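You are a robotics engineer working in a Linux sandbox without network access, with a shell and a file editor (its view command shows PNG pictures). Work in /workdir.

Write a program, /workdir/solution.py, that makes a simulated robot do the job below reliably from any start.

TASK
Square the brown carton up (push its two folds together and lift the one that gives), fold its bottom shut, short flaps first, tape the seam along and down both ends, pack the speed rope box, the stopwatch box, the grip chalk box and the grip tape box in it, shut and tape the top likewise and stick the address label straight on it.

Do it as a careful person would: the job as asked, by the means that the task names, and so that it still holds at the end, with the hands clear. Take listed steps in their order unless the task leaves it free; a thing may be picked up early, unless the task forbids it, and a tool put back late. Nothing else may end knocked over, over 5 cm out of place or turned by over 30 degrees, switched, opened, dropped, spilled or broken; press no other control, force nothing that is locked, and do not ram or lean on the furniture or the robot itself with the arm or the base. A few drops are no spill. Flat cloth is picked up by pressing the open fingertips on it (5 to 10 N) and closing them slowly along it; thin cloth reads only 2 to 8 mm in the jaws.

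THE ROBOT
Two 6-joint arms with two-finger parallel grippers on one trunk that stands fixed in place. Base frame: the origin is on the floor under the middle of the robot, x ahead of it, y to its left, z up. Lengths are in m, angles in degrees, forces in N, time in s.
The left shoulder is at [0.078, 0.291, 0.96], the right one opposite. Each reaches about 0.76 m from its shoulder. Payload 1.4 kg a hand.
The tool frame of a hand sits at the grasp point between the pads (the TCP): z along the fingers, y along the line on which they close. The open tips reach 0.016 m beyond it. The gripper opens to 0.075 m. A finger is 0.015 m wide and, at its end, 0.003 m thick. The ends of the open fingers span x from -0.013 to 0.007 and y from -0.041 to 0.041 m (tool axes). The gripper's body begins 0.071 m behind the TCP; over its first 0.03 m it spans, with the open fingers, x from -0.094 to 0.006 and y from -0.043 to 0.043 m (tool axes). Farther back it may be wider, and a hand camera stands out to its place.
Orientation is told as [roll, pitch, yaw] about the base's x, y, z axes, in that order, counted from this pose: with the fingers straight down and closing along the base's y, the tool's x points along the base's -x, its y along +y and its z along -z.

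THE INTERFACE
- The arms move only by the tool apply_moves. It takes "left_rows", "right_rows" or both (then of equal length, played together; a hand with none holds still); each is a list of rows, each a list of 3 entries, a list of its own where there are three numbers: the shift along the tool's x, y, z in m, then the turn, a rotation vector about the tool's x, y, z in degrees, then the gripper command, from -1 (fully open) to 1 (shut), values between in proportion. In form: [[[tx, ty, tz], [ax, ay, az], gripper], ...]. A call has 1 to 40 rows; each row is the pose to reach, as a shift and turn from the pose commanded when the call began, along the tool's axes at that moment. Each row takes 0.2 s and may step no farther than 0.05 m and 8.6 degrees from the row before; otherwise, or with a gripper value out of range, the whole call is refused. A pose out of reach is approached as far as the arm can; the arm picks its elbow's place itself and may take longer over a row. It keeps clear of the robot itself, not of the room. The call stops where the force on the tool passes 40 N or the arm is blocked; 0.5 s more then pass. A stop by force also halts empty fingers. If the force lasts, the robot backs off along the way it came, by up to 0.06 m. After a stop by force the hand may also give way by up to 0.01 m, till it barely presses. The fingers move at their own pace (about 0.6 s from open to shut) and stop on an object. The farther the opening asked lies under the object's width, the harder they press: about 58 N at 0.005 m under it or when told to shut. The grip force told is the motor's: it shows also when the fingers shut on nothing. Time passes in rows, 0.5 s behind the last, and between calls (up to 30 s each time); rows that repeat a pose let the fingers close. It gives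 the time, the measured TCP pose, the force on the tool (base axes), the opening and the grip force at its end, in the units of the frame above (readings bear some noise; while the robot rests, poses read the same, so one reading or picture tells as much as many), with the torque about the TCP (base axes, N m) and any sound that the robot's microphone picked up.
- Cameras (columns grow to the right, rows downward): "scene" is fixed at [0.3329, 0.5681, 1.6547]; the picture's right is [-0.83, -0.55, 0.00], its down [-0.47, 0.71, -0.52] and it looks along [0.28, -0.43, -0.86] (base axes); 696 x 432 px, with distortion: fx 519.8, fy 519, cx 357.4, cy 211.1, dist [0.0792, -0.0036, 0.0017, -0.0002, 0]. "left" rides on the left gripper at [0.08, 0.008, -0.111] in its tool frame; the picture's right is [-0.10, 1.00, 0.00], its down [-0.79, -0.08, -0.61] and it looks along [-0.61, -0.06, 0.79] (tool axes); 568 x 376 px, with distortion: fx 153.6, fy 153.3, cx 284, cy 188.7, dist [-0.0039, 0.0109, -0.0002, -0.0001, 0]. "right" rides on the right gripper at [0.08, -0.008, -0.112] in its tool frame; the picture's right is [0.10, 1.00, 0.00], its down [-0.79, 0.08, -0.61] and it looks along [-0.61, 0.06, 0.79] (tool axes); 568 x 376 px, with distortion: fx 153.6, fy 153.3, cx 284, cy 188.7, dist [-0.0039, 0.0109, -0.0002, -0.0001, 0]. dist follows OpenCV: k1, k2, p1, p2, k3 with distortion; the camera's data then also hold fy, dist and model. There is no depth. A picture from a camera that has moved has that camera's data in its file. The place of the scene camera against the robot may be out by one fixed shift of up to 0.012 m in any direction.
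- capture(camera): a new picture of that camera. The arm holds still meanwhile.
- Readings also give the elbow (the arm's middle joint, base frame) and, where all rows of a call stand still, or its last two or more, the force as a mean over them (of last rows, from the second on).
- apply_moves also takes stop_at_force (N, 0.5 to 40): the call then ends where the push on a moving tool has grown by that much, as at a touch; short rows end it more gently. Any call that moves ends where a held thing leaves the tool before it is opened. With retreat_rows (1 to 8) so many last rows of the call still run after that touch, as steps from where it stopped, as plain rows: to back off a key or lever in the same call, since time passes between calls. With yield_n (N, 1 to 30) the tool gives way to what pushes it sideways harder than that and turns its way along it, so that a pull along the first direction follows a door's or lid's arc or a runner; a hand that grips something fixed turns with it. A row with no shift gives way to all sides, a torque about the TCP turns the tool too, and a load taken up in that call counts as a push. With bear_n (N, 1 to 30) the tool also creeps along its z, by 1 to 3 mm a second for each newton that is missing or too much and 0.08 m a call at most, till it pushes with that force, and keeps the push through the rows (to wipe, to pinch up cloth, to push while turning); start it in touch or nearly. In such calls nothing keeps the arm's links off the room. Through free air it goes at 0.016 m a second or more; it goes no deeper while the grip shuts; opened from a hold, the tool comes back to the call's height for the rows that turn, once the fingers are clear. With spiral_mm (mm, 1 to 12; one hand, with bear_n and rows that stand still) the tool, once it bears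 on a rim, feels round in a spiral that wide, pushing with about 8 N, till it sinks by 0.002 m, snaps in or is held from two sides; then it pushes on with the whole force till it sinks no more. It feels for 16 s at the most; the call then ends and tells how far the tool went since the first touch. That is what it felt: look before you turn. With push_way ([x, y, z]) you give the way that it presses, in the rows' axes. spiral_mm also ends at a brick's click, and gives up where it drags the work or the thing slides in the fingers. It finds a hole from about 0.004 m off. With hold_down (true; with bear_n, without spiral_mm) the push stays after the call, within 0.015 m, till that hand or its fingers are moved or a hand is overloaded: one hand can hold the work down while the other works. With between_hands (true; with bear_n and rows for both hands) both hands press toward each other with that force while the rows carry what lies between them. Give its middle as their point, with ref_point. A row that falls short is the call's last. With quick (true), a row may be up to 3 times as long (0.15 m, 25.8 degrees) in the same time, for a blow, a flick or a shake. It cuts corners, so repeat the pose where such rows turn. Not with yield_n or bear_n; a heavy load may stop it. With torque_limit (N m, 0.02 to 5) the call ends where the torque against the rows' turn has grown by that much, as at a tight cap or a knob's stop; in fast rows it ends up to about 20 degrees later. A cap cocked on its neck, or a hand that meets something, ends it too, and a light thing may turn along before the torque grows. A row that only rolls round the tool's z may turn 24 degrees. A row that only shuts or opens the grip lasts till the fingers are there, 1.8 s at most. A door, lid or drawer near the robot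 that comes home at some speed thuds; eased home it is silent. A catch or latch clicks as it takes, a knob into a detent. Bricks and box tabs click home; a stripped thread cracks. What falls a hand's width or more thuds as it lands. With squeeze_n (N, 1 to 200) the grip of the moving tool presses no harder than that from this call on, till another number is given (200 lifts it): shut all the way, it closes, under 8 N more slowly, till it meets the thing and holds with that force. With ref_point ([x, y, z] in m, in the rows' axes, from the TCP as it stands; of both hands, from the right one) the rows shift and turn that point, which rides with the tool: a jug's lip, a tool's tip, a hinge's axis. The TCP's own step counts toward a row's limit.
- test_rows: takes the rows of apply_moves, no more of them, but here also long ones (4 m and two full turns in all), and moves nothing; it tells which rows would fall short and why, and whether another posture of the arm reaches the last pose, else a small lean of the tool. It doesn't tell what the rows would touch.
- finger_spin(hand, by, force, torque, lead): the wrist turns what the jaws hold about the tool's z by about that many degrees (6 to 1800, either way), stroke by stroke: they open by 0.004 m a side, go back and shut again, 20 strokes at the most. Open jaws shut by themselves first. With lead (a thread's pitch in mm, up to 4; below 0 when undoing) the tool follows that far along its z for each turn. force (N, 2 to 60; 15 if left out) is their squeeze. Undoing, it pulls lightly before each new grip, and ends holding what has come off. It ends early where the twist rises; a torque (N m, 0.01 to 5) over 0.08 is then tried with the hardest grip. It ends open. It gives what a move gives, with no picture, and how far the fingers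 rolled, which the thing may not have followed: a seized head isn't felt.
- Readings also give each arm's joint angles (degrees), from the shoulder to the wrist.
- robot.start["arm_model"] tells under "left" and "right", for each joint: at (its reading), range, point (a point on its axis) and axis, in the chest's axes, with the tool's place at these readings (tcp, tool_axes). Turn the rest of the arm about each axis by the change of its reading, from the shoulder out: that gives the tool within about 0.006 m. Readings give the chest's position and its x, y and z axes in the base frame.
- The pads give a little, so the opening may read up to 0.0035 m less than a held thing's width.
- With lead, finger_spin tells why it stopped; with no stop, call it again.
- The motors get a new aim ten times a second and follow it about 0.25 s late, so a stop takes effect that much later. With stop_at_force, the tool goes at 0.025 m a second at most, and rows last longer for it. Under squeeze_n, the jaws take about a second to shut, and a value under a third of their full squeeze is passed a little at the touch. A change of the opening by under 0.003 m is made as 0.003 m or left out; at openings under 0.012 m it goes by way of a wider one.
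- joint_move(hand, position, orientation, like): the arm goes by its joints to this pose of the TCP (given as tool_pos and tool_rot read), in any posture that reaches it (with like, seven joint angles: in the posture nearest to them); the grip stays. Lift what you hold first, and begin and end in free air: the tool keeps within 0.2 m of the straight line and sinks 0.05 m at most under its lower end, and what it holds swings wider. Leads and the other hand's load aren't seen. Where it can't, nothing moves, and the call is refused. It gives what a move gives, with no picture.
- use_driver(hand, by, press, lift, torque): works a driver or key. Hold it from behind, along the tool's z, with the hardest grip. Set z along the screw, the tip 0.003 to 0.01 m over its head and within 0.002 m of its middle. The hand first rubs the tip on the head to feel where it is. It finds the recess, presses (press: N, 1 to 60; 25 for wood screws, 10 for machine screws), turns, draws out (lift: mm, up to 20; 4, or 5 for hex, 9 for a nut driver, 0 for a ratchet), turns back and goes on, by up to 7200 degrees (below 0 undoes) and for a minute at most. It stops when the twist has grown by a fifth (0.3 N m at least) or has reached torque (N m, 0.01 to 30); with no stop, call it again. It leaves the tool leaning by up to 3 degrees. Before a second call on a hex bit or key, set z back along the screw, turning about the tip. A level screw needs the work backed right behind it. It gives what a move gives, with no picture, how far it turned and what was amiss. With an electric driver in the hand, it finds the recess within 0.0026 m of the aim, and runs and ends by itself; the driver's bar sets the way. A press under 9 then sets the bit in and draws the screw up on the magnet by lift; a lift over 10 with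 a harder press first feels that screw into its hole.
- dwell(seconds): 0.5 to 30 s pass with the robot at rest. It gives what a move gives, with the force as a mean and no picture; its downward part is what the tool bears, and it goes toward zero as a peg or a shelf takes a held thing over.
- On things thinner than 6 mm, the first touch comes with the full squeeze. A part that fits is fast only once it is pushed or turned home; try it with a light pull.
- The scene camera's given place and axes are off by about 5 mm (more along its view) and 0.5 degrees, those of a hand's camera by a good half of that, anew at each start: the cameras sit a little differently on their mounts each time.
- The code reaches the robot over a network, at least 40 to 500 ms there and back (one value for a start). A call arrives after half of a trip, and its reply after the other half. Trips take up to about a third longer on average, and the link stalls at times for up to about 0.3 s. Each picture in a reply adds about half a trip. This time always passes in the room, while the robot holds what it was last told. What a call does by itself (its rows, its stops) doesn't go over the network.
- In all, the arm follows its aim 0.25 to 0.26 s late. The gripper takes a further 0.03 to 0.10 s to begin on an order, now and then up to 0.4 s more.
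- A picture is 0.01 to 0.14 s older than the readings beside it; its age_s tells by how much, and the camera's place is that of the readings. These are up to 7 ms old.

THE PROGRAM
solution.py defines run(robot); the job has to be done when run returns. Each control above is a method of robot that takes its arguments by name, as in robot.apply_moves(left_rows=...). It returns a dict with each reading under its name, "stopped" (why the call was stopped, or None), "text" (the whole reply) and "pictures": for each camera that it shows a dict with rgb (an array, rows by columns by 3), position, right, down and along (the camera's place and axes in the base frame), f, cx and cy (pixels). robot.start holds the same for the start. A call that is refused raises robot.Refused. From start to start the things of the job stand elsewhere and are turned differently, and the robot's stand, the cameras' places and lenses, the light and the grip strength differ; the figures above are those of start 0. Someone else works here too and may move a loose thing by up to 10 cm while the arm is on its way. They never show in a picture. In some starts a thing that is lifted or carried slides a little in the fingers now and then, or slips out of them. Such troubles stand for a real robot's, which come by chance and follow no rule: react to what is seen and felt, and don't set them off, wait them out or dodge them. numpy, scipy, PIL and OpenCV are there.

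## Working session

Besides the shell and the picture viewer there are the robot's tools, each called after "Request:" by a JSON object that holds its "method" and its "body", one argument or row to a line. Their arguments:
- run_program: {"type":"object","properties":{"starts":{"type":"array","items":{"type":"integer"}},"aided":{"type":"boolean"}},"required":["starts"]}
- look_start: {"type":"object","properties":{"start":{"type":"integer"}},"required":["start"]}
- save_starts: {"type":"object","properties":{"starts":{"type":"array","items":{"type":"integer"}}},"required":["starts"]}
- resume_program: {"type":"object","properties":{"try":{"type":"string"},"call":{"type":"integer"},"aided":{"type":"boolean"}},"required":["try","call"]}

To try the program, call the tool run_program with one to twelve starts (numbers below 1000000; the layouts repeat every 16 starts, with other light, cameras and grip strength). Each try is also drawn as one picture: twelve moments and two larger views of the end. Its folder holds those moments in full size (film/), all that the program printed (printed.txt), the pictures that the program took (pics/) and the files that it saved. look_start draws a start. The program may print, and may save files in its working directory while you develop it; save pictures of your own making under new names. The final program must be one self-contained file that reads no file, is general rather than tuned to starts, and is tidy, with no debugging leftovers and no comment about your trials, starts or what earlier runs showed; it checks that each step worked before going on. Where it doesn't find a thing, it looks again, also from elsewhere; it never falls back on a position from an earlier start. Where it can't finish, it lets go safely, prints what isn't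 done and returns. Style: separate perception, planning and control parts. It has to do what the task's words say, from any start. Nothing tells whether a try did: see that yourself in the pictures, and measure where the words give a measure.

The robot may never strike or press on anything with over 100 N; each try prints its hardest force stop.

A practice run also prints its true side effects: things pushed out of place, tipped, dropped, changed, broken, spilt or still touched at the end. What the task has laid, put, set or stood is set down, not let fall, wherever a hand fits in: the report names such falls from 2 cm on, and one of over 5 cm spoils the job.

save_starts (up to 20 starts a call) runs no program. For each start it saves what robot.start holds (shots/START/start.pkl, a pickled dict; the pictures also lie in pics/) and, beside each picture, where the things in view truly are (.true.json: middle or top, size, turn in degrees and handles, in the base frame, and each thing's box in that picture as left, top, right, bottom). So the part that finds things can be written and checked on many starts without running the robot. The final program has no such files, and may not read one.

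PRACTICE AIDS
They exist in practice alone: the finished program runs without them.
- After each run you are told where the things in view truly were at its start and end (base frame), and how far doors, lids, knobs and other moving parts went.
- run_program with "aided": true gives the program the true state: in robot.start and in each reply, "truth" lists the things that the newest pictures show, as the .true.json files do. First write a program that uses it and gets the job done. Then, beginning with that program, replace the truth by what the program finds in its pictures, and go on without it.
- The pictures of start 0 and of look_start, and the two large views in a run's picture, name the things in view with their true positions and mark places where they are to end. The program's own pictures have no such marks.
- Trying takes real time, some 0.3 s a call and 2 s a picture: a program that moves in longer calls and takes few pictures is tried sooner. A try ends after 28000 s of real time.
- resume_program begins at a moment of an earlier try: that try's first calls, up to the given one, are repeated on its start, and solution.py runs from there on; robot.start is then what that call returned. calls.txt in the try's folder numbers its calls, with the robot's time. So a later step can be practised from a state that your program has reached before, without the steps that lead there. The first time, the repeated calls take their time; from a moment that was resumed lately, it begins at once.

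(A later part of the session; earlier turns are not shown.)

```bash
cd /workdir/dev; sed -n 575,940p src/40_skills.py; cat src/60_job.py
```

```text
# The job: taping
# =====================================================================================

GUN_JAWS, GUN_HANDLE = 0.06, 0.0217


def take_gun(worker, grasp):
    if "right" not in worker.cargo:
        worker.pick("right", "tape gun", Way(grasp, GUN_JAWS), GUN_HANDLE, 200, -(worker.things["tape gun"].pose @ grasp).R[:, 2])


def put_gun(worker, place):
    worker.carry("right", place, GUN_JAWS)
    worker.look("tape gun", hands=["right"], views=[worker.picture("right")])


def shift_gun(worker, place, what):
    def there():
        gun = worker.things["tape gun"]
        return gun is not None and gun.pose.gap(place.pose)[0] < 0.015 and gun.pose.gap(place.pose)[1] < 8

    def act():
        take_gun(worker, GUN_CARRYING_GRASP)
        put_gun(worker, place)

    worker.until(there, act, what, 4)


def gun_needs(gun):
    grasps = (GUN_CARRYING_GRASP, GUN_TAPING_GRASP, GUN_TAPING_GRASP @ Pose(-0.09 * Z))
    return [gun], [{"right": Way(gun.pose @ grasp, GUN_JAWS)} for grasp in grasps]


def lay_gun_ready(worker):
    """Turns the gun on the table, so that the hand can take it the other way round."""
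    gun, planner = worker.things["tape gun"], worker.planner
    if planner.merit("tape gun", gun, gun_needs) < 0.5:
        wish = gun.put(max(min(gun.pose.p[0], 0.46), mat_front(worker) + 0.08), min(gun.pose.p[1], mat_right(worker) - 0.14), 58)
        shift_gun(worker, planner.station("tape gun", wish, gun_needs, (0, -6, 6, -12, 12)), "lay the tape gun ready")


def bring_flaps_together(worker):
    """Flaps that stand too far apart for the left hand's span are brought down one after the other."""
    hands, carton, start = worker.hands, worker.carton, min(worker.carton.upper[1], 70) - 3
    above, *shutting = flap_shutting(carton, "right")
    worker.go(right=above)
    hands.move("right", *shutting, speed=0.04, rest=2)
    worker.things["carton"] = carton.folded({3: 90})
    worker.go(left=astride(carton, start, True) + (0.04 * Z + 0.01 * carton.pose.R[:, 1]))
    hands.move("left", astride(carton, start, True) + 0.008 * carton.pose.R[:, 1], speed=0.05)
    hands.move("left", *[astride(carton, start + share * (90 - start), True, 7 * share) for share in np.linspace(0, 1, 8)], speed=0.04, rest=2)
    hands.follow(left=[Way(push=holding_down(carton))], right=[Way(push=FREE)], rest=2)
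    hands.move("right", long_flap_pushes(carton)["right"].way(90, gap=0.05) + 0.03 * Z, speed=0.08)


def press_flaps_together(worker):
    hands, carton = worker.hands, worker.carton
    start = min(np.mean(carton.upper[1::2]), 80) - 3
    worker.go(left=astride(carton, start) + 0.04 * Z)
    hands.move("left", astride(carton, start) + 0.005 * Z, speed=0.05)
    stages = ((45, 0.15), (55, 0.3), (65, 0.55), (75, 0.75), (85, 0.9), (90, 1))
    hands.move("left", *[astride(carton, max(angle, start)).pushing(share * holding_down(carton)) for angle, share in stages],
               speed=0.04, rest=3)


def hold_flaps_shut(worker):
    (press_flaps_together if min(worker.carton.upper[1::2]) > 40 else bring_flaps_together)(worker)
    if worker.hands.lag("left")[2] < -0.012:
        raise Failed("the long flaps did not go down")
    worker.look("carton", worker.carton.folded(SHUT_FLAPS))


def run_gun_along(worker):
    """The tape rips as it unrolls, about once in 27 mm, and snaps when it is cut. Returns whether it was laid in one piece."""
    hands, carton = worker.hands, worker.carton

    def play(force, *stages):
        hands.heard.clear()
        for rows in stages:
            hands.together(*taping.moments(rows, Way(push=force)), speed=0.04, rest=2)
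        return [sound for sound in hands.heard if sound in ("rip", "snap")]

    worker.go(right=Taping(carton, worker.cargo["right"].grasp).way(*Taping.APPROACH[0]))
    taping = Taping(carton, worker.check_cargo("right", [worker.picture(hand) for hand in HANDS]))
    if play(holding_down(carton), Taping.APPROACH, *[[row] for row in Taping.FIRST_WALL[:-3]], Taping.FIRST_WALL[-3:])[-1:] != ["rip"]:
        raise Failed("the tape did not stick")
    sounds = play(holding_down(carton), Taping.FIRST_HALF)
    over, beside = hands.target("left"), steadying(carton)
    hands.move("left", Way(push=FREE), over + carton.pose.R @ (-0.015, 0, 0.02), Way(over + carton.pose.R @ (-0.028, 0.05, 0.025), SHUT),
               beside + 0.025 * Z, speed=0.08)
    hands.move("left", beside.pushing(FREE), beside, speed=0.05, rest=2)
    sounds += play(beside.push, Taping.SECOND_HALF, Taping.LAST_WALL[:3], Taping.LAST_WALL[3:])
    for row in Taping.CUT:
        if "snap" in play(beside.push, [row]):
            break
    play(beside.push, Taping.leaving(row[2]))
    hands.move("left", Way(push=FREE), beside + 0.06 * Z)
    return sounds[:7] == ["rip"] * 7


def tape_seam(worker):
    taped = []

    def act():
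        if "right" in worker.cargo:
            put_gun(worker, worker.cargo["right"].origin)
        bring(worker, sealing_place(worker), taping_needs, slide_by_the_sides, (0, -5, 5, -10, 10), 0.6 if taped else 0)
        taped.append(False)
        lay_gun_ready(worker)
        worker.park("right")
        hold_flaps_shut(worker)
        take_gun(worker, GUN_TAPING_GRASP)
        worker.hands.shift("right", 0.06 * Z, rest=2)
        in_one_piece = run_gun_along(worker)
        worker.park("left")
        put_gun(worker, worker.cargo["right"].origin)
        taped.append(worker.sees_tape() and in_one_piece)

    worker.until(lambda: any(taped), act, "tape the seam")
    worker.things["carton"] = worker.carton.folded(SHUT_FLAPS).but(taped=True)


def return_gun(worker):
    shift_gun(worker, worker.homes["tape gun"], "put the tape gun back")


# =====================================================================================
# The job: turning the carton over and packing it
# =====================================================================================

def turned_over(carton):
    """The carton that rests on its shut end, seen from its other end."""
    return Carton(carton.pose @ Pose(FREE, ry(180)), 180 - carton.shear, lower=(90,) * 4)


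def tumbling_needs(carton):
    shapes, moments = [], []
    while carton.pose.R[2, 2] > -0.7:
        tumble = Tumble(carton, carton)
        shapes += [tumble.turned(0), tumble.turned(45)]
        moments += [tumble.hold(angle) for angle in (0, 90)]
        carton = tumble.turned(90)
    upright = turned_over(carton)
    return shapes + [upright.folded({1: -110, 3: -110})], moments + [flaps_pushed(spreading_pushes(upright), angle) for angle in (0, -124)]


def tumbling_place(worker):
    carton = worker.carton
    x, y, _ = vec(max(0.45, mat_front(worker) + 0.075), -0.07, 0) - carton.pose.at(Tumble.CENTRE)
    return carton.varied(x, y, -carton.heading)


def tumble_once(worker):
    hands, carton = worker.hands, worker.carton
    tumble = Tumble(carton, worker.planner.station("carton", tumbling_place(worker), tumbling_needs))
    take_by_the_sides(worker, functools.partial(tumble.hold, 0, 0))
    hands.load.update(left=(0.45, TIP), right=(0.45, TIP))
    hands.together(*[tumble.hold(angle, 0.012) for angle in (0, 10, 20, 30, 40, 50, 60, 70, 80, 85)], speed=0.06, rest=2)
    worker.things["carton"] = tumble.turned(90)
    leave_the_sides(worker, functools.partial(tumble.hold, 90, 0))
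    worker.look("carton", tumble.turned(90), tumble.turned(0), carton)


def spread_long_flaps(worker):
    hands, pushes = worker.hands, spreading_pushes(worker.carton)
    start = max(worker.carton.upper[1::2])
    worker.go(**flaps_pushed(pushes, start, gap=0.002, beyond=0.067))
    hands.together(flaps_pushed(pushes, start, gap=0.009, beyond=0.027), flaps_pushed(pushes, start, gap=0.009), speed=0.05)
    swing(hands, pushes, start, -124)
    hands.together(flaps_pushed(pushes, -100, 0.1), flaps_pushed(pushes, -75), flaps_pushed(pushes, -60),
                   flaps_pushed(pushes, -60, gap=0.03, beyond=0.017), speed=0.05)
    look_at_flaps(worker, {1: -62, 3: -62})


def turn_over(worker):
    bring(worker, tumbling_place(worker), tumbling_needs, slide_by_the_sides, content=1)
    worker.until(lambda: worker.carton.pose.R[2, 2] < -0.9, lambda: tumble_once(worker), "turn the carton over", 5)
    worker.things["carton"] = turned_over(worker.carton)
    worker.until(lambda: max(worker.carton.upper[1::2]) < -45, lambda: spread_long_flaps(worker), "spread the long flaps")


def taking_needs(box):
    way = Way(box.pose @ Packing.grasp(box), WIDE)
    return [box], [{"right": way}]


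def handing_needs(box):
    shapes, moments = taking_needs(box)
    return shapes, moments + [{"left": Way(box.pose @ box_grasp(box, 0, 0.02, -15), WIDE)}]


def facing_ahead(box):
    return box.put(*box.pose.p[:2], wrap(box.pose.yaw, 180))


def hand_over(worker, name):
    """Brings a box to where the right hand can take it as it is to be packed."""
    def spot():
        wish = box_at(worker, name, max(0.38, mat_front(worker) + 0.05), worker.carton.pose.p[1] + 0.235, 0)
        return worker.planner.station(name, wish, handing_needs, (0, 15, 30, -15))

    shift_box(worker, name, spot, lambda box: worker.planner.merit(name, facing_ahead(box), taking_needs) > 0.25, 8)


def take_box(worker, name):
    hand_over(worker, name)
    if name not in worker.packed:
        box = worker.things[name] = facing_ahead(worker.things[name])
        worker.pick("right", name, Way(Packing.grasp(box), WIDE), box.size[1], 25)
        worker.hands.shift("right", 0.03 * Z)


def put_in(worker):
    hands, cargo = worker.hands, worker.cargo["right"]
    worker.go(right=Packing(worker.carton, worker.packed).descent(cargo.thing, cargo.grasp)[0])
    views = [worker.picture("right"), worker.view("left", worker.carton.corners(), [])]
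    packing = Packing(worker.look("carton", hands=["left"], views=views), worker.packed)
    *above, floor = packing.descent(cargo.thing, worker.check_cargo("right", views))
    worker.park("left")
    hands.move("right", *above, speed=0.08, rest=2)
    hands.settle("right")
    hands.lower("right", floor)
    worker.release("right", None)
    on_others = hands.pose("right").p[2] > floor.pose.p[2] + 0.015
    worker.stow(cargo.thing.but(pose=packing.place(cargo.thing, 0.035 * on_others)))
    hands.set_jaws("right", cargo.width + 0.011)
    hands.move("right", Way(hands.target("right")) + 0.025 * Z, *packing.way_out())
    worker.look_inside()


def shove_rope(worker):
    hands, packing = worker.hands, Packing(worker.carton, worker.packed)
    ways = packing.shove()
    worker.pinch("left", packing_pinch(worker.carton), 0.05 * Z)
    worker.go(right=ways[0])
    hands.move("right", *ways[1:3], speed=0.06, rest=2)
    hands.move("right", *ways[3:5], speed=0.03, rest=2)
    hands.move("right", ways[5], *packing.way_out(0.012))
    worker.unpinch("left", 0.04 * Z + 0.04 * worker.carton.pose.R[:, 1])
    worker.look_inside()


def part_boxes(worker):
    """Opens the jaws between two boxes, to make room for the last."""
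    hands, packing = worker.hands, Packing(worker.carton, worker.packed)
    above, between = packing.parting()
    worker.go(right=packing.way_out()[-1])
    worker.park("left")
    hands.move("right", Way(jaws=SHUT), packing.way_out()[0], above, speed=0.08, rest=3)
    hands.settle("right")
    if packing.gap()[1] > 0.01 and hands.lower("right", between):
        hands.set_jaws("right", *np.arange(0.015, 0.076, 0.006))
        hands.move("right", Way(jaws=0.05))
    hands.move("right", *packing.way_out())
    worker.look_inside()


def packing_needs(carton):
    packing, moments = Packing(carton), [{"right": Way(towing_pinch(carton), SHUT)}]
    for name in Packing.ORDER[:3]:
        box = Box(name, carton.pose)
        moments += [{"right": packing.descent(box, Packing.grasp(box))[k]} for k in (1, -1)]
    return [carton], moments + [{"right": way, "left": Way(packing_pinch(carton), SHUT)} for way in packing.shove()[2:5:2]]


def pack(worker):
    def packing():
        return Packing(worker.carton, worker.packed)

    def place_carton():
        wish = worker.carton.put(max(0.42, mat_front(worker) + 0.06), max(mat_right(worker) + 0.11, -0.26), 0)
        bring(worker, wish, packing_needs, tow_upright, (0, 8, -8, 16), 1)
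        return worker.carton.pose

    def act():
        nonlocal place
        if max(np.divide(worker.carton.pose.gap(place), (0.035, 12))) > 1:
            if worker.cargo:
                worker.put_back(*worker.cargo)
            place = place_carton()
        put_in(worker) if worker.cargo else take_box(worker, name)

    place = place_carton()
    for name in Packing.ORDER:
        with contextlib.suppress(Failed):  # without room on the floor, a box comes to rest on the others
            if name == Packing.CHALK:
                worker.until(lambda: packing().room_beside_rope() > 0.094, lambda: shove_rope(worker), "shove the rope to the wall")
            if name == Packing.WATCH:
                worker.until(lambda: packing().gap()[1] > 0.072, lambda: part_boxes(worker), "part the boxes", 2)
        worker.until(lambda: name in worker.packed, act, f"pack the {name}", 8)


# =====================================================================================
# The job: the label
# =====================================================================================

def label_taking(label):
    """The right hand at the label that stands out of the feeder, and on its way back."""
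    stages = ((0, 0), (0.02, 0.003), (0.05, 0.008), (0.09, 0.02))
    return [Way(label.pose @ label_grasp(25) + label.pose.R @ (-far, 0, high), SHUT) for far, high in stages]


def labelling_needs(worker, carton):
    place, taking = label_place(carton), [{"right": way} for way in label_taking(worker.things["label feeder"].label())]
    laying = {"right": Way(place @ label_grasp(35), SHUT), "left": label_press(place)}
    return [carton], [laying, side_hold(carton)], worker.planner.room_for([], taking)


def take_label(worker):
    hands, back = worker.hands, -worker.things["label feeder"].pose.R[:, 0]
    worker.go(right=Way(label_taking(worker.things["label feeder"].label())[0].pose, 0.03) + (0.05 * back + 0.06 * Z))
    label = worker.confirm("label feeder", "right").label()
    at, *away = label_taking(label)
    worker.descend("right", at.pose, 0.04 * back)
    worker.cargo["right"] = Cargo("address label", label, label_grasp(0), hands.grip("right", 15))
    hands.move("right", *away, speed=0.03, rest=2)
    if lies_there(label, [worker.picture("right")], worker.things["label feeder"].blocks()[:1]):
        worker.release("right", None)
        raise Failed("the label stayed on the feeder")


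def lay_label(worker):
    """The left fingertip tacks the label's free end down before the jaws let go."""
    hands, tilt = worker.hands, label_grasp(35) @ label_grasp(0).inverse()
    shown, views = Label(label_shown(worker.carton)), []
    worker.go(right=Way(shown.pose @ worker.cargo["right"].grasp, loose=True))
    for _ in range(2):
        views.append(worker.view("left", np.vstack([shown.corners()] * 4 + [worker.carton.corners()[:32]]), [], views, shown.pose.R[:, 2]))
    place = label_place(worker.look("carton", hands=["left"], views=views))
    pose = place @ tilt @ worker.check_cargo("right", views) + 0.008 * Z
    worker.go(right=Way(pose + 0.045 * Z, loose=True))
    worker.go(left=label_press(place) + (0.05 * Z + 0.06 * Y))
    worker.descend("right", pose, 0.035 * Z)
    hands.move("left", label_press(place) + 0.02 * Z, label_press(place), Way(push=-5 * Z), speed=0.05, rest=3)
    worker.release("right", Label(place))
    hands.set_jaws("right", 0.012)
    hands.move("right", pose - 0.03 * place.R[:, 0], speed=0.03)
    hands.shift("right", 0.08 * Z - 0.03 * Y)
    worker.park("right")


def press_label(worker):
    hands, place = worker.hands, worker.things["address label"].pose
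    if hands.target("left").gap(label_press(place).pose)[0] > 0.03:
        worker.go(left=label_press(place) + 0.04 * Z)
    for x, y in ((0, 0), (-0.028, 0.015), (-0.028, -0.015), (0.03, -0.015), (0.03, 0.015)):
        hands.move("left", Way(push=FREE), Way(hands.target("left")) + 0.012 * Z, label_press(place, x, y) + 0.012 * Z,
                   label_press(place, x, y), Way(push=-5 * Z), speed=0.05, rest=2)
    hands.move("left", Way(push=FREE), label_press(place) + 0.07 * Z)
    return worker.look("address label")


def stick_label(worker):
    pressed = []

    def laid():
        label = worker.things.get("address label")
        return label is not None and worker.carton.surrounds(label.pose.p) and label.pose.p[2] > worker.carton.pose.p[2] + 0.04

    wish = worker.carton.put(*worker.carton.pose.p[:2], 0)
    bring(worker, wish, functools.partial(labelling_needs, worker), slide_by_the_sides, (0, -10, 10, -20, 20), 0.8)
    worker.until(laid, lambda: (lay_label if worker.cargo else take_label)(worker), "lay the label on", 6)
    worker.until(lambda: pressed, lambda: pressed.append(press_label(worker)), "press the label down", 2)
    if abs(wrap(pressed[0].pose.yaw - worker.carton.heading, 180)) > 6:
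        raise Failed("the label is not straight")


# =====================================================================================
# The job as a whole
# =====================================================================================

STEPS = (("finding the things", Worker.survey), ("squaring the carton up", square_up), ("folding the bottom shut", fold_bottom),
         ("taping the bottom", tape_seam), ("turning the carton over", turn_over), ("packing the boxes", pack),
         ("folding the top shut", fold_top), ("taping the top", tape_seam), ("putting the tape gun back", return_gun),
         ("sticking the label on", stick_label))


def run(robot):
    worker = Worker(robot)
    for k, (_, step) in enumerate(STEPS):
        try:
            step(worker)
        except Exception as trouble:
            print(f"Stopped: {trouble}. Not done: {', '.join(what for what, _ in STEPS[k:])}.")
            break
    worker.finish()
```

```bash
cd /workdir/dev; cat src/35_worker.py src/30_control.py
```

```text
# =====================================================================================
# Control: going about, looking, taking and setting down
# =====================================================================================

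# Joint angles for the survey, the same for both arms, and what is added to them from round to round.
SURVEY = [(5, 10, 85, 80, 90, 0), (-20, 35, 75, 60, 55, 10), (-15, 15, 115, 25, 110, -35), (0, -10, 130, 55, 65, -45),
          (15, 45, 55, 80, 80, -85), (28, 20, 100, 75, 100, -10), (20, 35, 90, 35, 85, 45), (5, 45, 65, 75, 120, 80),
          (-25, 10, 115, 65, 125, -10), (-5, 55, 40, 85, 85, -15), (15, -15, 120, 75, 90, 10), (-15, 10, 85, 65, 90, 0)]
SURVEY_CHANGES = [(0, 0, 0, 0, 0, 0), (-3, -3, -3, -2, -8, 12), (-2, -5, 0, -6, 8, -12)]


class Cargo:
    """A thing in the jaws, in the tool's frame, with the opening that it gave and the place that it was taken from."""

    def __init__(self, name, origin, grasp, width):
        self.name, self.origin, self.width = name, origin, width
        self.thing = origin.but(pose=grasp.inverse())

    @property
    def grasp(self):
        return self.thing.pose.inverse()


class Worker:
    """Joins eyes, plans and hands, and keeps what is known of the things."""

    def __init__(self, robot):
        self.hands, self.things = Hands(robot), {}
        self.planner = Planner(self.hands.arms, self.things)
        self.cargo, self.pinching, self.homes, self.packed = {}, set(), {}, {}
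        self.lens, self.neutral = {}, {}

    @property
    def carton(self):
        return self.things["carton"]

    def idle(self, hand):
        return hand not in self.cargo and hand not in self.pinching and not self.hands.push[hand].any()

    def until(self, done, act, what, tries=3):
        """Acts until it is seen to be done; picks itself up after mishaps."""
        for _ in range(tries):
            if done():
                return
            try:
                act()
            except Failed as mishap:
                print(f"While trying to {what}: {mishap}")
                self.recover()
        if not done():
            raise Failed(f"could not {what}")

    def recover(self):
        """Takes the hands off everything but what they still carry, and looks at the carton and at all that they may have moved."""
        dropped, places = [], [self.hands.pose(hand).p for hand in HANDS if self.hands.pose(hand).p[2] < 0.88]
        beside = [name for name in ("tape gun", *Box.KINDS)
                  if self.things.get(name) and any(np.linalg.norm(self.things[name].pose.p - place) < 0.18 for place in places)]
        for hand in sorted(("right", "left"), key=self.pinching.__contains__):
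            if hand in self.cargo and not self.holds(hand):
                cargo, tool = self.cargo[hand], self.hands.pose(hand)
                dropped.append(cargo.name)
                self.release(hand, cargo.origin.put(*tool.at(cargo.thing.pose.p)[:2], (tool @ cargo.thing.pose).yaw))
            with contextlib.suppress(Failed):
                self.back_off(hand)
        with contextlib.suppress(Failed):
            self.look("carton", *self.carton.likely_upsets(), flaps=self.carton.loose_flaps())
        for name in dropped:
            thing = self.things[name]
            if isinstance(thing, Box) and self.carton.surrounds(thing.pose.p) and min(self.carton.lower) > 80:
                self.stow(thing.but(pose=thing.pose + 0.008 * Z))
                with contextlib.suppress(Failed):
                    self.look_inside()
            else:
                self.find_dropped(name, thing)
        for name in beside:
            self.find_dropped(name, self.things[name])

    def back_off(self, hand):
        hands = self.hands
        hands.move(hand, Way(push=FREE))
        hands.relieve(hand)
        if hand not in self.cargo:
            hands.load[hand] = None
            self.pinching.discard(hand)
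            if hands.opening(hand) > 0.001:
                hands.set_jaws(hand, min(WIDE, hands.opening(hand) + 0.012))
        tool = hands.target(hand)
        if tool.p[2] < 0.98:
            hands.move(hand, Way(tool) + (0.05 * Z - 0.03 * tool.R[:, 2]), speed=0.06)

    # ---- free motion

    def limbs(self):
        hands = self.hands
        return {hand: Limb(hands.arms[hand], hands.aim[hand], hands.jaws[hand] if hand not in self.cargo else self.cargo[hand].width,
                           thing_balls(self.cargo[hand].thing) if hand in self.cargo else NOTHING) for hand in HANDS}

    def go(self, **ways):
        """Takes the hands through free air to these waypoints; an idle hand makes room."""
        hands = self.hands
        goals = {hand: hands.reach(hand, way.pose_for(hands.arms[hand])) for hand, way in ways.items()}
        limbs = self.limbs()
        plan, slack = self.planner.routes(limbs, goals)
        for hand in set(HANDS) - set(ways):
            crowded = apart(limbs[hand].balls(), limbs[OTHER[hand]].at(goals[OTHER[hand]]).balls()) < 0.12
            if (slack < 0 or crowded) and self.idle(hand) and abs(limbs[hand].angles - PARK).max() > 1:
                roomy = self.planner.routes(limbs, {hand: PARK, **goals})
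                plan, slack = roomy if roomy[1] > min(slack, 0) - 0.005 else (plan, slack)
        if slack < -0.035:
            raise Failed("there is no free way for the hands")
        for hand, postures in plan:
            path = [Way(hands.arms[hand].tool(posture), push=FREE) for posture in postures]
            jaws = ways[hand].jaws if hand in ways and hand not in self.cargo else None
            hands.move(hand, *path, Way(jaws=jaws), curved=True, speed=0.12 if hand in self.cargo else 0.2, spin=40, rest=2)

    def take_posture(self, **postures):
        self.go(**{hand: Way(self.hands.arms[hand].tool(posture)) for hand, posture in postures.items()})

    def park(self, *hands):
        self.take_posture(**dict.fromkeys(hands, PARK))

    # ---- looking

    def survey(self):
        """Looks at the table from many postures, calibrates the arms and finds all things; looks again while one is missing."""
        hands, views = self.hands, []
        for change in SURVEY_CHANGES:
            for posture in np.add(SURVEY, change):
                hands.follow(speed=0.2, spin=40, rest=4, curved=True, **{hand: [hands.arms[hand].tool(posture)] for hand in HANDS})
                views += [hands.picture(hand) for hand in HANDS]
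            self.stock(views)
            missing = [name for name in ("carton", "mat", "tape gun", "label feeder", *Box.KINDS) if not self.things.get(name)]
            if not missing:
                return
        raise Failed(f"the {missing[0]} is nowhere to be seen")

    def stock(self, views):
        for view in views:
            self.lens[view.name] = copy.copy(view)
            self.lens[view.name].clear_to = np.where(view.hidden, 0, 9).astype(np.float32)
        for hand in HANDS:
            self.neutral[hand] = np.median(np.vstack([view.table_tints() for view in views if view.name == hand]), 0)
        for view in views:
            view.balance(self.neutral[view.name])
        self.things.update(take_stock(self.hands.arms, views))
        for hand in HANDS:
            self.hands.aim_at_rest(hand)

    def picture(self, hand):
        view = self.hands.picture(hand)
        view.balance(self.neutral[hand], hulls(self.in_sight(None)))
        return view

    def view(self, hand, points, hiding, earlier=(), facing=None):
        """A picture of these points; an idle hand first goes where it sees them well, and otherwise than the earlier views."""
        if self.idle(hand):
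            limbs = self.limbs()
            posture = self.planner.lookout(limbs[hand], limbs[OTHER[hand]], self.lens[hand], points, hiding,
                                           [view.pose.p for view in earlier], facing)
            if posture is not limbs[hand].angles:
                self.take_posture(**{hand: posture})
        return self.picture(hand)

    def in_sight(self, name):
        """All other things that may hide the named one."""
        held = [cargo.thing.but(pose=self.hands.pose(hand) @ cargo.thing.pose) for hand, cargo in self.cargo.items() if cargo.name != name]
        return self.planner.others(name) + held + [box.but(pose=self.carton.pose @ box.pose) for box in self.packed.values()]

    def look(self, name, *guesses, hands=HANDS, views=(), flaps=None):
        """Finds a thing anew, at one of the guesses or around the first, and looks again from elsewhere until it has."""
        guesses, views, earlier = guesses or (self.things[name],), list(views), []
        self.things[name] = guesses[0]
        for extent, turns in ((0.12, 30), (0.12, 30), (0.2, 90), (0.35, 180)):
            known = self.in_sight(name)
            if not views or extent > 0.12:
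                idle = [hand for hand in hands if self.idle(hand)]
                for hand in [*hands, *idle * (len(idle) < len(hands))]:
                    views.append(self.view(hand, guesses[0].corners(), hulls(known), earlier + views))
            found = self.identify(name, guesses, views, known, extent, turns, flaps)
            if found:
                self.things[name] = found
                return found
            if extent > 0.12:
                hands = HANDS
            else:
                earlier, views = earlier + views, []
        raise Failed(f"the {name} is nowhere to be seen")

    def identify(self, name, guesses, views, known, extent, turns, flaps):
        return recognise(guesses, views, known, extent, turns, flaps or {})

    def confirm(self, name, *hands):
        """Makes sure, from where the hands are about to take hold, that the thing has not been moved."""
        before, poses = self.things[name], [self.hands.target(hand) for hand in hands]
        found = self.look(name, hands=hands, views=[self.picture(hand) for hand in hands])
        distance, angle = found.pose.gap(before.pose)
        if distance > 0.015 or angle > 10:
            raise Failed(f"the {name} has been moved")
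        if any(pose.gap(self.hands.target(hand))[0] > 0.001 for hand, pose in zip(hands, poses)):
            self.go(**{hand: Way(pose) for hand, pose in zip(hands, poses)})
        return found

    def check_cargo(self, hand, views):
        """Takes over how the thing lies in the jaws, and returns the grasp."""
        cargo = self.cargo[hand]
        found = fit_in_hand(cargo.thing, self.hands.pose(hand), views, hulls(self.in_sight(cargo.name)))
        if not self.holds(hand):
            raise Failed(f"the {cargo.name} has slipped out of the fingers")
        cargo.thing = found or cargo.thing
        return cargo.grasp

    def sees_tape(self):
        """Whether the tape is seen to run along the seam and well down both end walls."""
        carton, hiding = self.carton, hulls(self.in_sight("carton"))
        views = [self.view(hand, tape_track(carton, stretch)[0].reshape(-1, 3), hiding, facing=carton.pose.R @ facing)
                 for hand, stretch, facing in (("right", (0.105, 0.15), X), ("left", (-0.15, 0.1), unit(Z - X)))]
        carton = self.look("carton", views=views)
        return self.judge_tape(carton, views, hiding)

    def judge_tape(self, carton, views, hiding):
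        return bare_length(carton, views, hiding) < 0.012

    def look_inside(self):
        """Finds out, from above, how the packed boxes lie; looks elsewhere for the last one if it is not among them."""
        self.go(right=Packing(self.carton).way_out()[-1])
        views = [self.picture("right"), self.view("left", self.carton.corners(), [])]
        carton = self.look("carton", hands=["left"], views=views)
        self.packed = self.judge_inside(carton, views[0], self.packed)
        name, box = [*self.packed.items()][-1]
        if box.filled < 0.15:
            del self.packed[name]
            self.find_dropped(name, self.homes[name].put(*carton.pose.at(box.pose.p)[:2], box.pose.yaw))

    def find_dropped(self, name, guess):
        """Looks for a thing that has got loose; a box that lies in the carton counts as packed."""
        with contextlib.suppress(Failed):
            self.look(name, guess)
        if isinstance(guess, Box) and self.carton.surrounds(self.things[name].pose.p):
            self.stow(self.things[name])

    def judge_inside(self, carton, view, packed):
        return fit_contents(carton, view, packed)

    def finish(self):
        """Sets down whatever is still held, and takes the hands clear."""
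        for hand in HANDS:
            with contextlib.suppress(Failed):
                if not self.idle(hand):
                    self.back_off(hand)
                if hand in self.cargo:
                    self.put_back(hand)
        with contextlib.suppress(Failed):
            self.park(*HANDS)

    # ---- taking and setting down

    def holds(self, hand):
        """A label is too thin to be felt."""
        return self.hands.opening(hand) > 0.5 * self.cargo[hand].width - 0.002

    def descend(self, hand, pose, back, within=0.002):
        """Brings the hand exactly to a pose, from this far back."""
        hands = self.hands
        hands.move(hand, Way(pose) + back, rest=2)
        hands.settle(hand, within=within)
        hands.move(hand, pose, speed=0.05, rest=2)
        if -hands.lag(hand) @ unit(back) > 0.008 or np.linalg.norm(hands.lag(hand)) > 0.016:
            raise Failed("the fingers met something")

    def pick(self, hand, name, grasp, width, squeeze, back=Z):
        """Takes hold of a thing; the grasp is a waypoint in its frame."""
        self.go(**{hand: Way(self.things[name].pose @ grasp.pose, grasp.jaws) + 0.09 * back})
        thing = self.confirm(name, hand)
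        self.descend(hand, thing.pose @ grasp.pose, 0.04 * back, 0.006 if isinstance(thing, Box) else 0.002)
        opening = self.hands.grip(hand, squeeze)
        if not width - 0.005 < opening < width + 0.012:
            raise Failed(f"the fingers did not get hold of the {name}")
        self.homes.setdefault(name, thing)
        self.cargo[hand], self.things[name] = Cargo(name, thing, grasp.pose, opening), None
        self.hands.load[hand] = thing.WEIGHT, grasp.pose.local(thing.CENTRE_OF_MASS)

    def release(self, hand, thing):
        self.things[self.cargo.pop(hand).name], self.hands.load[hand] = thing, None

    def stow(self, box):
        """From now on the box belongs to the carton's contents."""
        self.packed[box.name], self.things[box.name] = box.but(pose=self.carton.pose.inverse() @ box.pose), None

    def set_down(self, hand, thing, jaws):
        """Lowers what the hand holds from just above this place, lets go of it and rises."""
        hands, pose = self.hands, thing.pose @ self.cargo[hand].grasp
        hands.lower(hand, Way(pose + 0.002 * Z))
        self.release(hand, thing)
        hands.move(hand, hands.target(hand) - 0.002 * Z, Way(jaws=jaws), rest=4)
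        hands.move(hand, Way(hands.target(hand)) + 0.07 * Z)
< truncated lines 298-300 >
...ds to this place, low over the table, and sets it down."""
        self.hands.shift(hand, 0.03 * Z)
        self.go(**{hand: Way(thing.pose @ self.cargo[hand].grasp) + 0.03 * Z})
        self.set_down(hand, thing, jaws)

    def put_back(self, hand):
        self.carry(hand, self.cargo[hand].origin, min(WIDE, self.cargo[hand].width + 0.03))

    def pinch(self, hand, pose, back, jaws=0.05, squeeze=30):
        """Takes hold of a flap at this pose, coming from so far back."""
        way = Way(pose, jaws)
        self.go(**{hand: way + (back + max(0, 0.05 - back[2]) * Z)})
        self.hands.move(hand, way + back, way, speed=0.06, rest=2)
        self.close_on_flap(hand, squeeze)

    def close_on_flap(self, hand, squeeze, widest=0.01):
        self.pinching.add(hand)
        if not 0.001 < self.hands.grip(hand, squeeze) < widest:
            raise Failed("the fingers did not get hold of the flap")

    def unpinch(self, hand, away, openings=(0.015, 0.03)):
        self.hands.move(hand, *[Way(jaws=opening, push=FREE) for opening in openings], rest=2)
        self.pinching.discard(hand)
        self.hands.shift(hand, away, speed=0.08)


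# =====================================================================================
# Control: motion of the two hands
# =====================================================================================

class Hands:
    """Moves the hands along paths of true poses, making up for the joints' offsets, give and friction."""

    FRICTION, LOAD_FRICTION = vec(0.45, 0.33, 0.3, 0.75, 0.7, 0.75), 0.17
    STIFFNESS, GREATEST_GIVE = np.radians(vec(80, 80, 80, 10, 10, 10)), vec(9.6, 9.6, 9.6, 13, 25, 13)

    def __init__(self, robot):
        self.robot, self.reading, self.heard = robot, robot.start, []
        self.arms = {hand: Arm(hand) for hand in HANDS}
        self.sent = {hand: self.read_pose(hand) for hand in HANDS}
        self.jaws = {hand: WIDE for hand in HANDS}
        self.load = {hand: None for hand in HANDS}
        self.aim, self.lead, self.trim, self.push = {}, {}, {}, {}
        self.calm_at = dict.fromkeys(HANDS, 0.0)
        for hand, arm in self.arms.items():
            arm.mount = arm.nominal_mount = self.sent[hand].inverse() @ Camera(robot.start["pictures"][hand]).pose
            self.aim_at_rest(hand)

    # ---- readings

    def call(self, control, **arguments):
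        reply = getattr(self.robot, control)(**arguments)
        if "left_tool_pos" in reply:
            self.reading = reply
        self.heard += [word for line in re.findall(r"heard: (.*)", reply["text"]) for word in re.findall(r"\w+", line)]
        return reply

    def read_pose(self, hand):
        return Pose(self.reading[hand + "_tool_pos"], from_rpy(*self.reading[hand + "_tool_rot"]))

    def readings(self, hand):
        return np.delete(np.array(self.reading[hand + "_joint angles"], float), 2)

    def opening(self, hand):
        return self.reading[hand + "_width"]

    def torques(self, hand, angles, wrench):
        """The joints' torques that exert this wrench and bear what the hand carries."""
        arm = self.arms[hand]
        if self.load[hand]:
            weight, centre = self.load[hand]
            wrench = wrench + weight * np.r_[Z, np.cross(arm.tool(angles).R @ centre, Z)]
        return arm.jacobian(angles).T @ wrench

    def angles(self, hand):
        """The joints' true angles."""
        arm = self.arms[hand]
        angles = self.readings(hand) + arm.offsets
        return angles - arm.FLEX * (arm.weight(angles) + self.torques(hand, angles, self.push[hand]))

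    def pose(self, hand):
        """Where the tool truly is."""
        return self.arms[hand].tool(self.angles(hand))

    def target(self, hand):
        """Where the tool was last told to be."""
        return self.arms[hand].tool(self.aim[hand])

    def lag(self, hand):
        """By how much the fingertips fall short of their target."""
        return self.target(hand).at(TIP) - self.pose(hand).at(TIP)

    def exerted(self, hand):
        """The force that the tool exerts, from how far the joints are held back."""
        arm, angles = self.arms[hand], self.angles(hand)
        told = Arm(hand).solve(self.sent[hand]) - self.lead[hand] - self.trim[hand]
        torque = self.STIFFNESS * (told - self.readings(hand)) - self.torques(hand, angles, np.zeros(6))
        J = arm.jacobian(angles)
        at_tip = J[:3] + np.cross(J[3:].T, arm.tool(angles).R @ TIP).T
        weight = 1 / (self.STIFFNESS * self.FRICTION + self.LOAD_FRICTION * abs(arm.weight(angles)))
        return np.linalg.lstsq(at_tip.T * weight[:, None], torque * weight, rcond=None)[0]

    def picture(self, hand):
        """A view from a hand's camera, with the robot's own parts marked in it. A stretched arm takes time to come to rest."""
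        if self.reading["clock"] < self.calm_at[hand]:
            self.call("dwell", seconds=2)
        view, arm, other = View(self.call("capture", camera=hand)["pictures"][hand], hand), self.arms[hand], OTHER[hand]
        view.angles, view.pose = self.angles(hand) - arm.offsets, self.pose(hand) @ arm.mount
        view.hidden = gripper_mask(view, arm, self.opening(hand))
        own = arm_balls(arm, self.angles(hand), self.opening(hand))[-11:]
        view.mark_robot(np.vstack([own, arm_balls(self.arms[other], self.angles(other), self.opening(other))]))
        return view

    # ---- motion

    def aim_at_rest(self, hand):
        self.lead[hand], self.trim[hand], self.push[hand] = np.zeros((3, 6))
        self.aim[hand] = self.angles(hand)

    def order(self, hand, angles, wrench):
        """The readings to ask for, friction aside, to stand at these angles with this wrench; and the friction there."""
        arm, torques = self.arms[hand], self.torques(hand, angles, wrench)
        borne = arm.weight(angles) + torques
        return (angles - arm.offsets + arm.FLEX * borne + torques / self.STIFFNESS,
                self.FRICTION + self.LOAD_FRICTION * abs(borne) / self.STIFFNESS)

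    def bearable(self, hand, angles, wrench):
        """As much of the wrench as the joints can exert without the robot taking the arm for blocked."""
        idle, friction = self.order(hand, angles, np.zeros(6))
        give = (1 + self.LOAD_FRICTION) * abs(self.order(hand, angles, wrench)[0] - idle)
        return wrench / max(1, (give / (self.GREATEST_GIVE - friction)).max())

    def play(self, tracks, rest=1, **options):
        """Plays tracks of (angles, jaws, wrench), one entry a row, for one hand or both together."""
        rows, stretched = {}, [hand for hand in tracks if min(self.aim[hand][2], *(row[0][2] for row in tracks[hand])) < 45]
        for hand, track in tracks.items():
            arm, lead, trim = self.arms[hand], self.lead[hand], self.trim[hand]
            last, rows[hand] = self.order(hand, self.aim[hand], self.push[hand])[0], []
            for angles, jaws, wrench in track + track[-1:] * rest:
                order, friction = self.order(hand, angles, wrench)
                lead = np.clip(lead + 6 * (order - last), -friction, friction)
                trim, last = trim * np.exp(-abs(order - last) / 12), order
                rows[hand].append((arm.nominal(np.clip(order + lead + trim, arm.LOW + 0.3, arm.HIGH - 0.3)), jaws))
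            self.aim[hand], self.lead[hand], self.trim[hand], self.push[hand] = angles, lead, trim, wrench
        rows = [dict(zip(tracks, row)) for row in zip(*rows.values())]
        while rows:
            rows = self.spaced(rows)
            rows = self.send(rows[:40], options) + rows[40:]
        self.calm_at.update(dict.fromkeys(stretched, self.reading["clock"] + 1.5))

    def spaced(self, rows):
        """The rows, with as many put between them as it takes to keep the steps short."""
        spaced, last = [], dict(self.sent)
        for row in rows:
            parts = int(max(max(np.divide(last[hand].gap(pose), (0.048, 8.3))) for hand, (pose, _) in row.items())) + 1
            spaced += [{hand: (last[hand].blend(pose, k / parts), jaws) for hand, (pose, jaws) in row.items()}
                       for k in range(1, parts + 1)]
            last.update({hand: pose for hand, (pose, _) in row.items()})
        return spaced

    def send(self, rows, options):
        """Makes one call. Returns the rows that are left if it was stopped for a thing that has not really left the jaws."""
        arguments, openings = {}, {hand: self.opening(hand) for hand in HANDS}
        rows = [{hand: row.get(hand, (self.sent[hand], self.jaws[hand])) for hand in rows[0]} for row in rows]
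        for hand in rows[0]:
            back = self.sent[hand].inverse()
            moves = [(back @ row[hand][0], np.clip(1 - 2 * row[hand][1] / WIDE, -1, 1)) for row in rows]
            arguments[hand + "_rows"] = [[move.p.tolist(), rotvec(move.R).tolist(), float(grip)] for move, grip in moves]
            self.sent[hand], self.jaws[hand] = rows[-1][hand]
        try:
            reply = self.call("apply_moves", **arguments, **options)
            trouble = reply["stopped"] or "out of reach" in reply["text"] and "a pose was out of reach"
        except self.robot.Refused as refusal:
            trouble = str(refusal)
        if not trouble:
            return []
        standing = {hand: (self.sent[hand], self.jaws[hand]) for hand in HANDS if self.push[hand].any()}
        for hand in HANDS:
            self.resync(hand)
        slip = re.search(r"row (\d+) \((\w+) hand\): the held thing left", trouble)
        if slip and self.opening(slip[2]) > 0.8 * openings[slip[2]] - 0.0001:
            return [standing | row for row in rows[min(int(slip[1]), len(rows) - 1):]]
        for hand in HANDS:
            self.aim_at_rest(hand)
        raise Failed(trouble)

    def resync(self, hand):
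        """Makes the commanded pose known again after a call that ended early."""
        pose = self.read_pose(hand)
        with contextlib.suppress(self.robot.Refused):
            self.call("joint_move", hand=hand, position=pose.p.tolist(), orientation=to_rpy(pose.R).tolist(),
                      like=list(self.reading[hand + "_joint angles"]))
        self.sent[hand] = pose

    def follow(self, speed=0.12, spin=30.0, rest=1, curved=False, options=None, **paths):
        """Moves through waypoints (poses or Ways), given per hand; both hands keep in step.

        Legs are straight, or with `curved` straight in joint space."""
        tracks = {hand: [] for hand in paths}
        state = {hand: (self.target(hand), self.aim[hand], self.jaws[hand], self.push[hand]) for hand in paths}
        for ways in zip(*paths.values()):
            goal, count = {}, 1
            for hand, way in zip(paths, ways):
                way = way if isinstance(way, Way) else Way(way)
                before, angles_before, jaws, wrench_before = state[hand]
                pose = way.pose_for(self.arms[hand]) if way.pose else before
                angles = self.reach(hand, pose) if way.pose else angles_before
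                wrench = wrench_before if way.push is None else np.r_[way.push, np.cross(pose.R @ way.at, way.push)]
                goal[hand] = (pose, angles, jaws if way.jaws is None else way.jaws, self.bearable(hand, angles, wrench))
                distance, angle = before.gap(pose)
                seconds = max(distance / speed, angle / spin, abs(angles - angles_before).max() / (1.5 * spin),
                              np.linalg.norm((wrench - wrench_before)[:3]) / 12)
                count = max(count, int(np.ceil(seconds / 0.2 - 1e-3)))
            for hand in paths:
                (a, qa, _, wa), (b, qb, jaws, wb) = state[hand], goal[hand]
                tracks[hand] += [(qa + t * (qb - qa) if curved or a is b else self.reach(hand, a.blend(b, t)),
                                  jaws, wa + t * (wb - wa)) for t in np.arange(1, count + 1) / count]
            state = goal
        for hand, track in tracks.items():
            (before, _, _), (angles, jaws, wrench) = ([(self.aim[hand], 0, 0)] + track)[-2:]
            track[-1:-1] = [(before + t * (angles - before), jaws, wrench) for t in (0.6, 0.88) if rest]
        self.play(tracks, rest, **(options or {}))

    def reach(self, hand, pose):
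        angles = self.arms[hand].solve(pose)
        if self.arms[hand].margin(angles) < -4:
            raise Failed(f"the {hand} hand cannot reach {np.round(pose.p, 3).tolist()}")
        return angles

    def move(self, hand, *waypoints, **settings):
        self.follow(**{hand: waypoints}, **settings)

    def together(self, *moments, **settings):
        """Moves through moments, each of which gives the waypoints of the hands by name."""
        self.follow(**{hand: [moment[hand] for moment in moments] for hand in moments[0]}, **settings)

    def shift(self, hand, by, **settings):
        self.move(hand, self.arms[hand].eased(self.target(hand) + by), **settings)

    def settle(self, *hands, within=0.002):
        """In free air, trims away what the hands are off their targets."""
        for _ in range(3):
            off = [hand for hand in hands if np.linalg.norm(self.lag(hand)) > within]
            if not off:
                return
            for hand in off:
                error, friction = self.aim[hand] - self.angles(hand), self.order(hand, self.aim[hand], self.push[hand])[1]
                way, astray = np.sign(error), abs(error) > 0.12
                ahead = np.clip(way * (self.lead[hand] + self.trim[hand] + error), 0.8 * friction, friction + 1.5)
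                self.lead[hand] = np.where(astray, way * friction, self.lead[hand])
                self.trim[hand] = np.where(astray, way * (ahead - friction), self.trim[hand])
            self.follow(**{hand: [Way()] for hand in off})

    def relieve(self, hand):
        """Stops the hand pressing on whatever holds it off its target; returns whether anything did."""
        lag = self.lag(hand)
        if np.linalg.norm(lag) > 0.008:
            self.move(hand, Way(self.target(hand) - lag + 0.002 * unit(lag), push=FREE), speed=0.05, rest=2)
        return np.linalg.norm(lag) > 0.008

    def lower(self, hand, way):
        """Goes to a waypoint bit by bit, and stays where something bears the hand first; returns whether it got there."""
        start, goal = self.target(hand), way.pose_for(self.arms[hand])
        for share in np.linspace(0, 1, 2 + int(start.gap(goal)[0] / 0.011))[1:]:
            self.move(hand, start.blend(goal, share), speed=0.04, rest=2)
            if self.lag(hand)[2] < -0.007 and self.relieve(hand):
                return False
        return True

    def set_jaws(self, hand, *openings):
        self.move(hand, *[Way(jaws=opening) for opening in openings], rest=3)

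    def grip(self, hand, squeeze):
        """Shuts the jaws with this force and returns the opening at which they stopped."""
        self.move(hand, Way(jaws=SHUT), rest=6, options={"squeeze_n": squeeze})
        return self.opening(hand)
```

```bash
cd /workdir/dev; ./tr.sh 111_start45 | tail -32; echo; ./tr.sh 111_start46 | grep -n -i -B3 -A3 "blocked"; cat tr.sh m.sh
```

```text
 785 1947s take_gun
 ~787 tape gun 1v (.452,-.407,.749) y59 sup0.54 ERR 1,-5,0 y0.4
 791 1960s put_gun (.448,-.409,.749) y17
 ~799 tape gun 1v (.451,-.413,.749) y16 sup0.33 ERR -1,0,0 y0.0
799 1975s stick_label
 799 1975s slide_by_the_sides (.452,.032,.772) y0 sh91 up[90 90 90 90]
 !! 803 apply_moves stopped in row 11 (right hand): the arm was blocked (hand on something outside)
 805 FAILED in slide_by_the_sides: stopped in row 11 (right hand): the arm was blocked (hand on something outside)
 805 1990s recover
 ~811 carton 2v (.481,-.029,.772) y-31 sh92 up[90 90 90 90] sup0.63 ERR 0,2,0 y0.5 sh0 up[0 0 0 0]
 811 1998s slide_by_the_sides (.452,.032,.772) y0 sh91 up[90 90 90 90]
 !! 815 apply_moves stopped in row 11 (right hand): the arm was blocked (hand on something outside)
 817 FAILED in slide_by_the_sides: stopped in row 11 (right hand): the arm was blocked (hand on something outside)
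 817 2009s recover
 ~823 carton 2v (.480,-.029,.772) y-31 sh91 up[90 90 90 90] sup0.64 ERR 0,2,0 y0.2 sh0 up[0 0 0 0]
 823 2017s slide_by_the_sides (.452,.032,.772) y0 sh91 up[90 90 90 90]
 !! 827 apply_moves stopped in row 11 (right hand): the arm was blocked (hand on something outside)
 829 FAILED in slide_by_the_sides: stopped in row 11 (right hand): the arm was blocked (hand on something outside)
 829 2028s recover
 ~835 carton 2v (.480,-.030,.772) y-31 sh92 up[90 90 90 90] sup0.63 ERR 0,2,0 y0.6 sh1 up[0 0 0 0]
 835 2036s slide_by_the_sides (.452,.032,.772) y0 sh91 up[90 90 90 90]
 !! 839 apply_moves stopped in row 11 (right hand): the arm was blocked (hand on something outside)
 841 FAILED in slide_by_the_sides: stopped in row 11 (right hand): the arm was blocked (hand on something outside)
 841 2048s recover
 ~847 carton 2v (.479,-.030,.772) y-31 sh92 up[90 90 90 90] sup0.63 ERR 0,2,0 y0.3 sh1 up[0 0 0 0]
 847 2055s slide_by_the_sides (.452,.032,.772) y0 sh91 up[90 90 90 90]
 !! 851 apply_moves stopped in row 11 (right hand): the arm was blocked (hand on something outside)
 853 FAILED in slide_by_the_sides: stopped in row 11 (right hand): the arm was blocked (hand on something outside)
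 853 2067s recover
 ~859 carton 2v (.479,-.032,.772) y-31 sh91 up[90 90 90 90] sup0.62 ERR 0,1,0 y0.3 sh0 up[0 0 0 0]
 859 FAILED in stick_label: could not move the carton
 PRINT STOPPED could not move the carton

210- ~752 tape gun 1v (.543,-.501,.749) y9 sup0.32 ERR 2,0,0 y0.3
211-752 1985s stick_label
212- 752 1985s slide_by_the_sides (.505,-.035,.772) y0 sh90 up[90 90 90 90]
213: !! 756 apply_moves stopped in row 11 (right hand): the arm was blocked (hand on something outside)
214: 758 FAILED in slide_by_the_sides: stopped in row 11 (right hand): the arm was blocked (hand on something outside)
215- 758 2002s recover
216- ~764 carton 2v (.521,-.034,.772) y-32 sh91 up[90 90 90 90] sup0.56 ERR 0,2,0 y0.1 sh0 up[0 0 0 0]
217- 764 2010s slide_by_the_sides (.505,-.035,.772) y0 sh90 up[90 90 90 90]
#!/bin/bash
# tr.sh run [first last]: compact trace
d=$(ls -d /workdir/runs/${1}*/ | tail -1)
grep -v "PRINT While" $d/trace.txt | sed -E 's/ zz1.0//g; s/([^0-9])0\.([0-9]{3})/\1.\2/g; s/-0\b/0/g; s/ [0-9.]+s *$//; s/ t0//; s/(grip |speed | box)//g; s/\[.stopped.*//; s/; the commanded.*//; s/ +/ /g; s/apply_moves None //' | awk -v a=${2:-0} -v b=${3:-99999} '{s=$0; sub(/^[ ~!]*/,"",s); n=s+0; if(n>0)m=n} m>=a && m<=b' | cut -c1-150
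#!/bin/bash
# m.sh first last [run]: moves between these calls
d=$(ls -d /workdir/runs/${3:-}*/ | tail -1)
awk -v a=$1 -v b=$2 '$1>=a && $1<=b' $d/moves.txt | sed -E 's/ [0-9]+s ([a-z_]{1,7})[a-z_]*:/ \1:/; s/\[ +/[/g; s/ +/ /g; s/ w0\.0//g; s/ (bw|rw)=[-0-9]+//g; s/ [a-z]{3}=-?[01]\b//g; s/lag//g; s/, /,/g; s/([^0-9])0\.([0-9]{1,3})/\1.\2/g' | cut -c1-170
```

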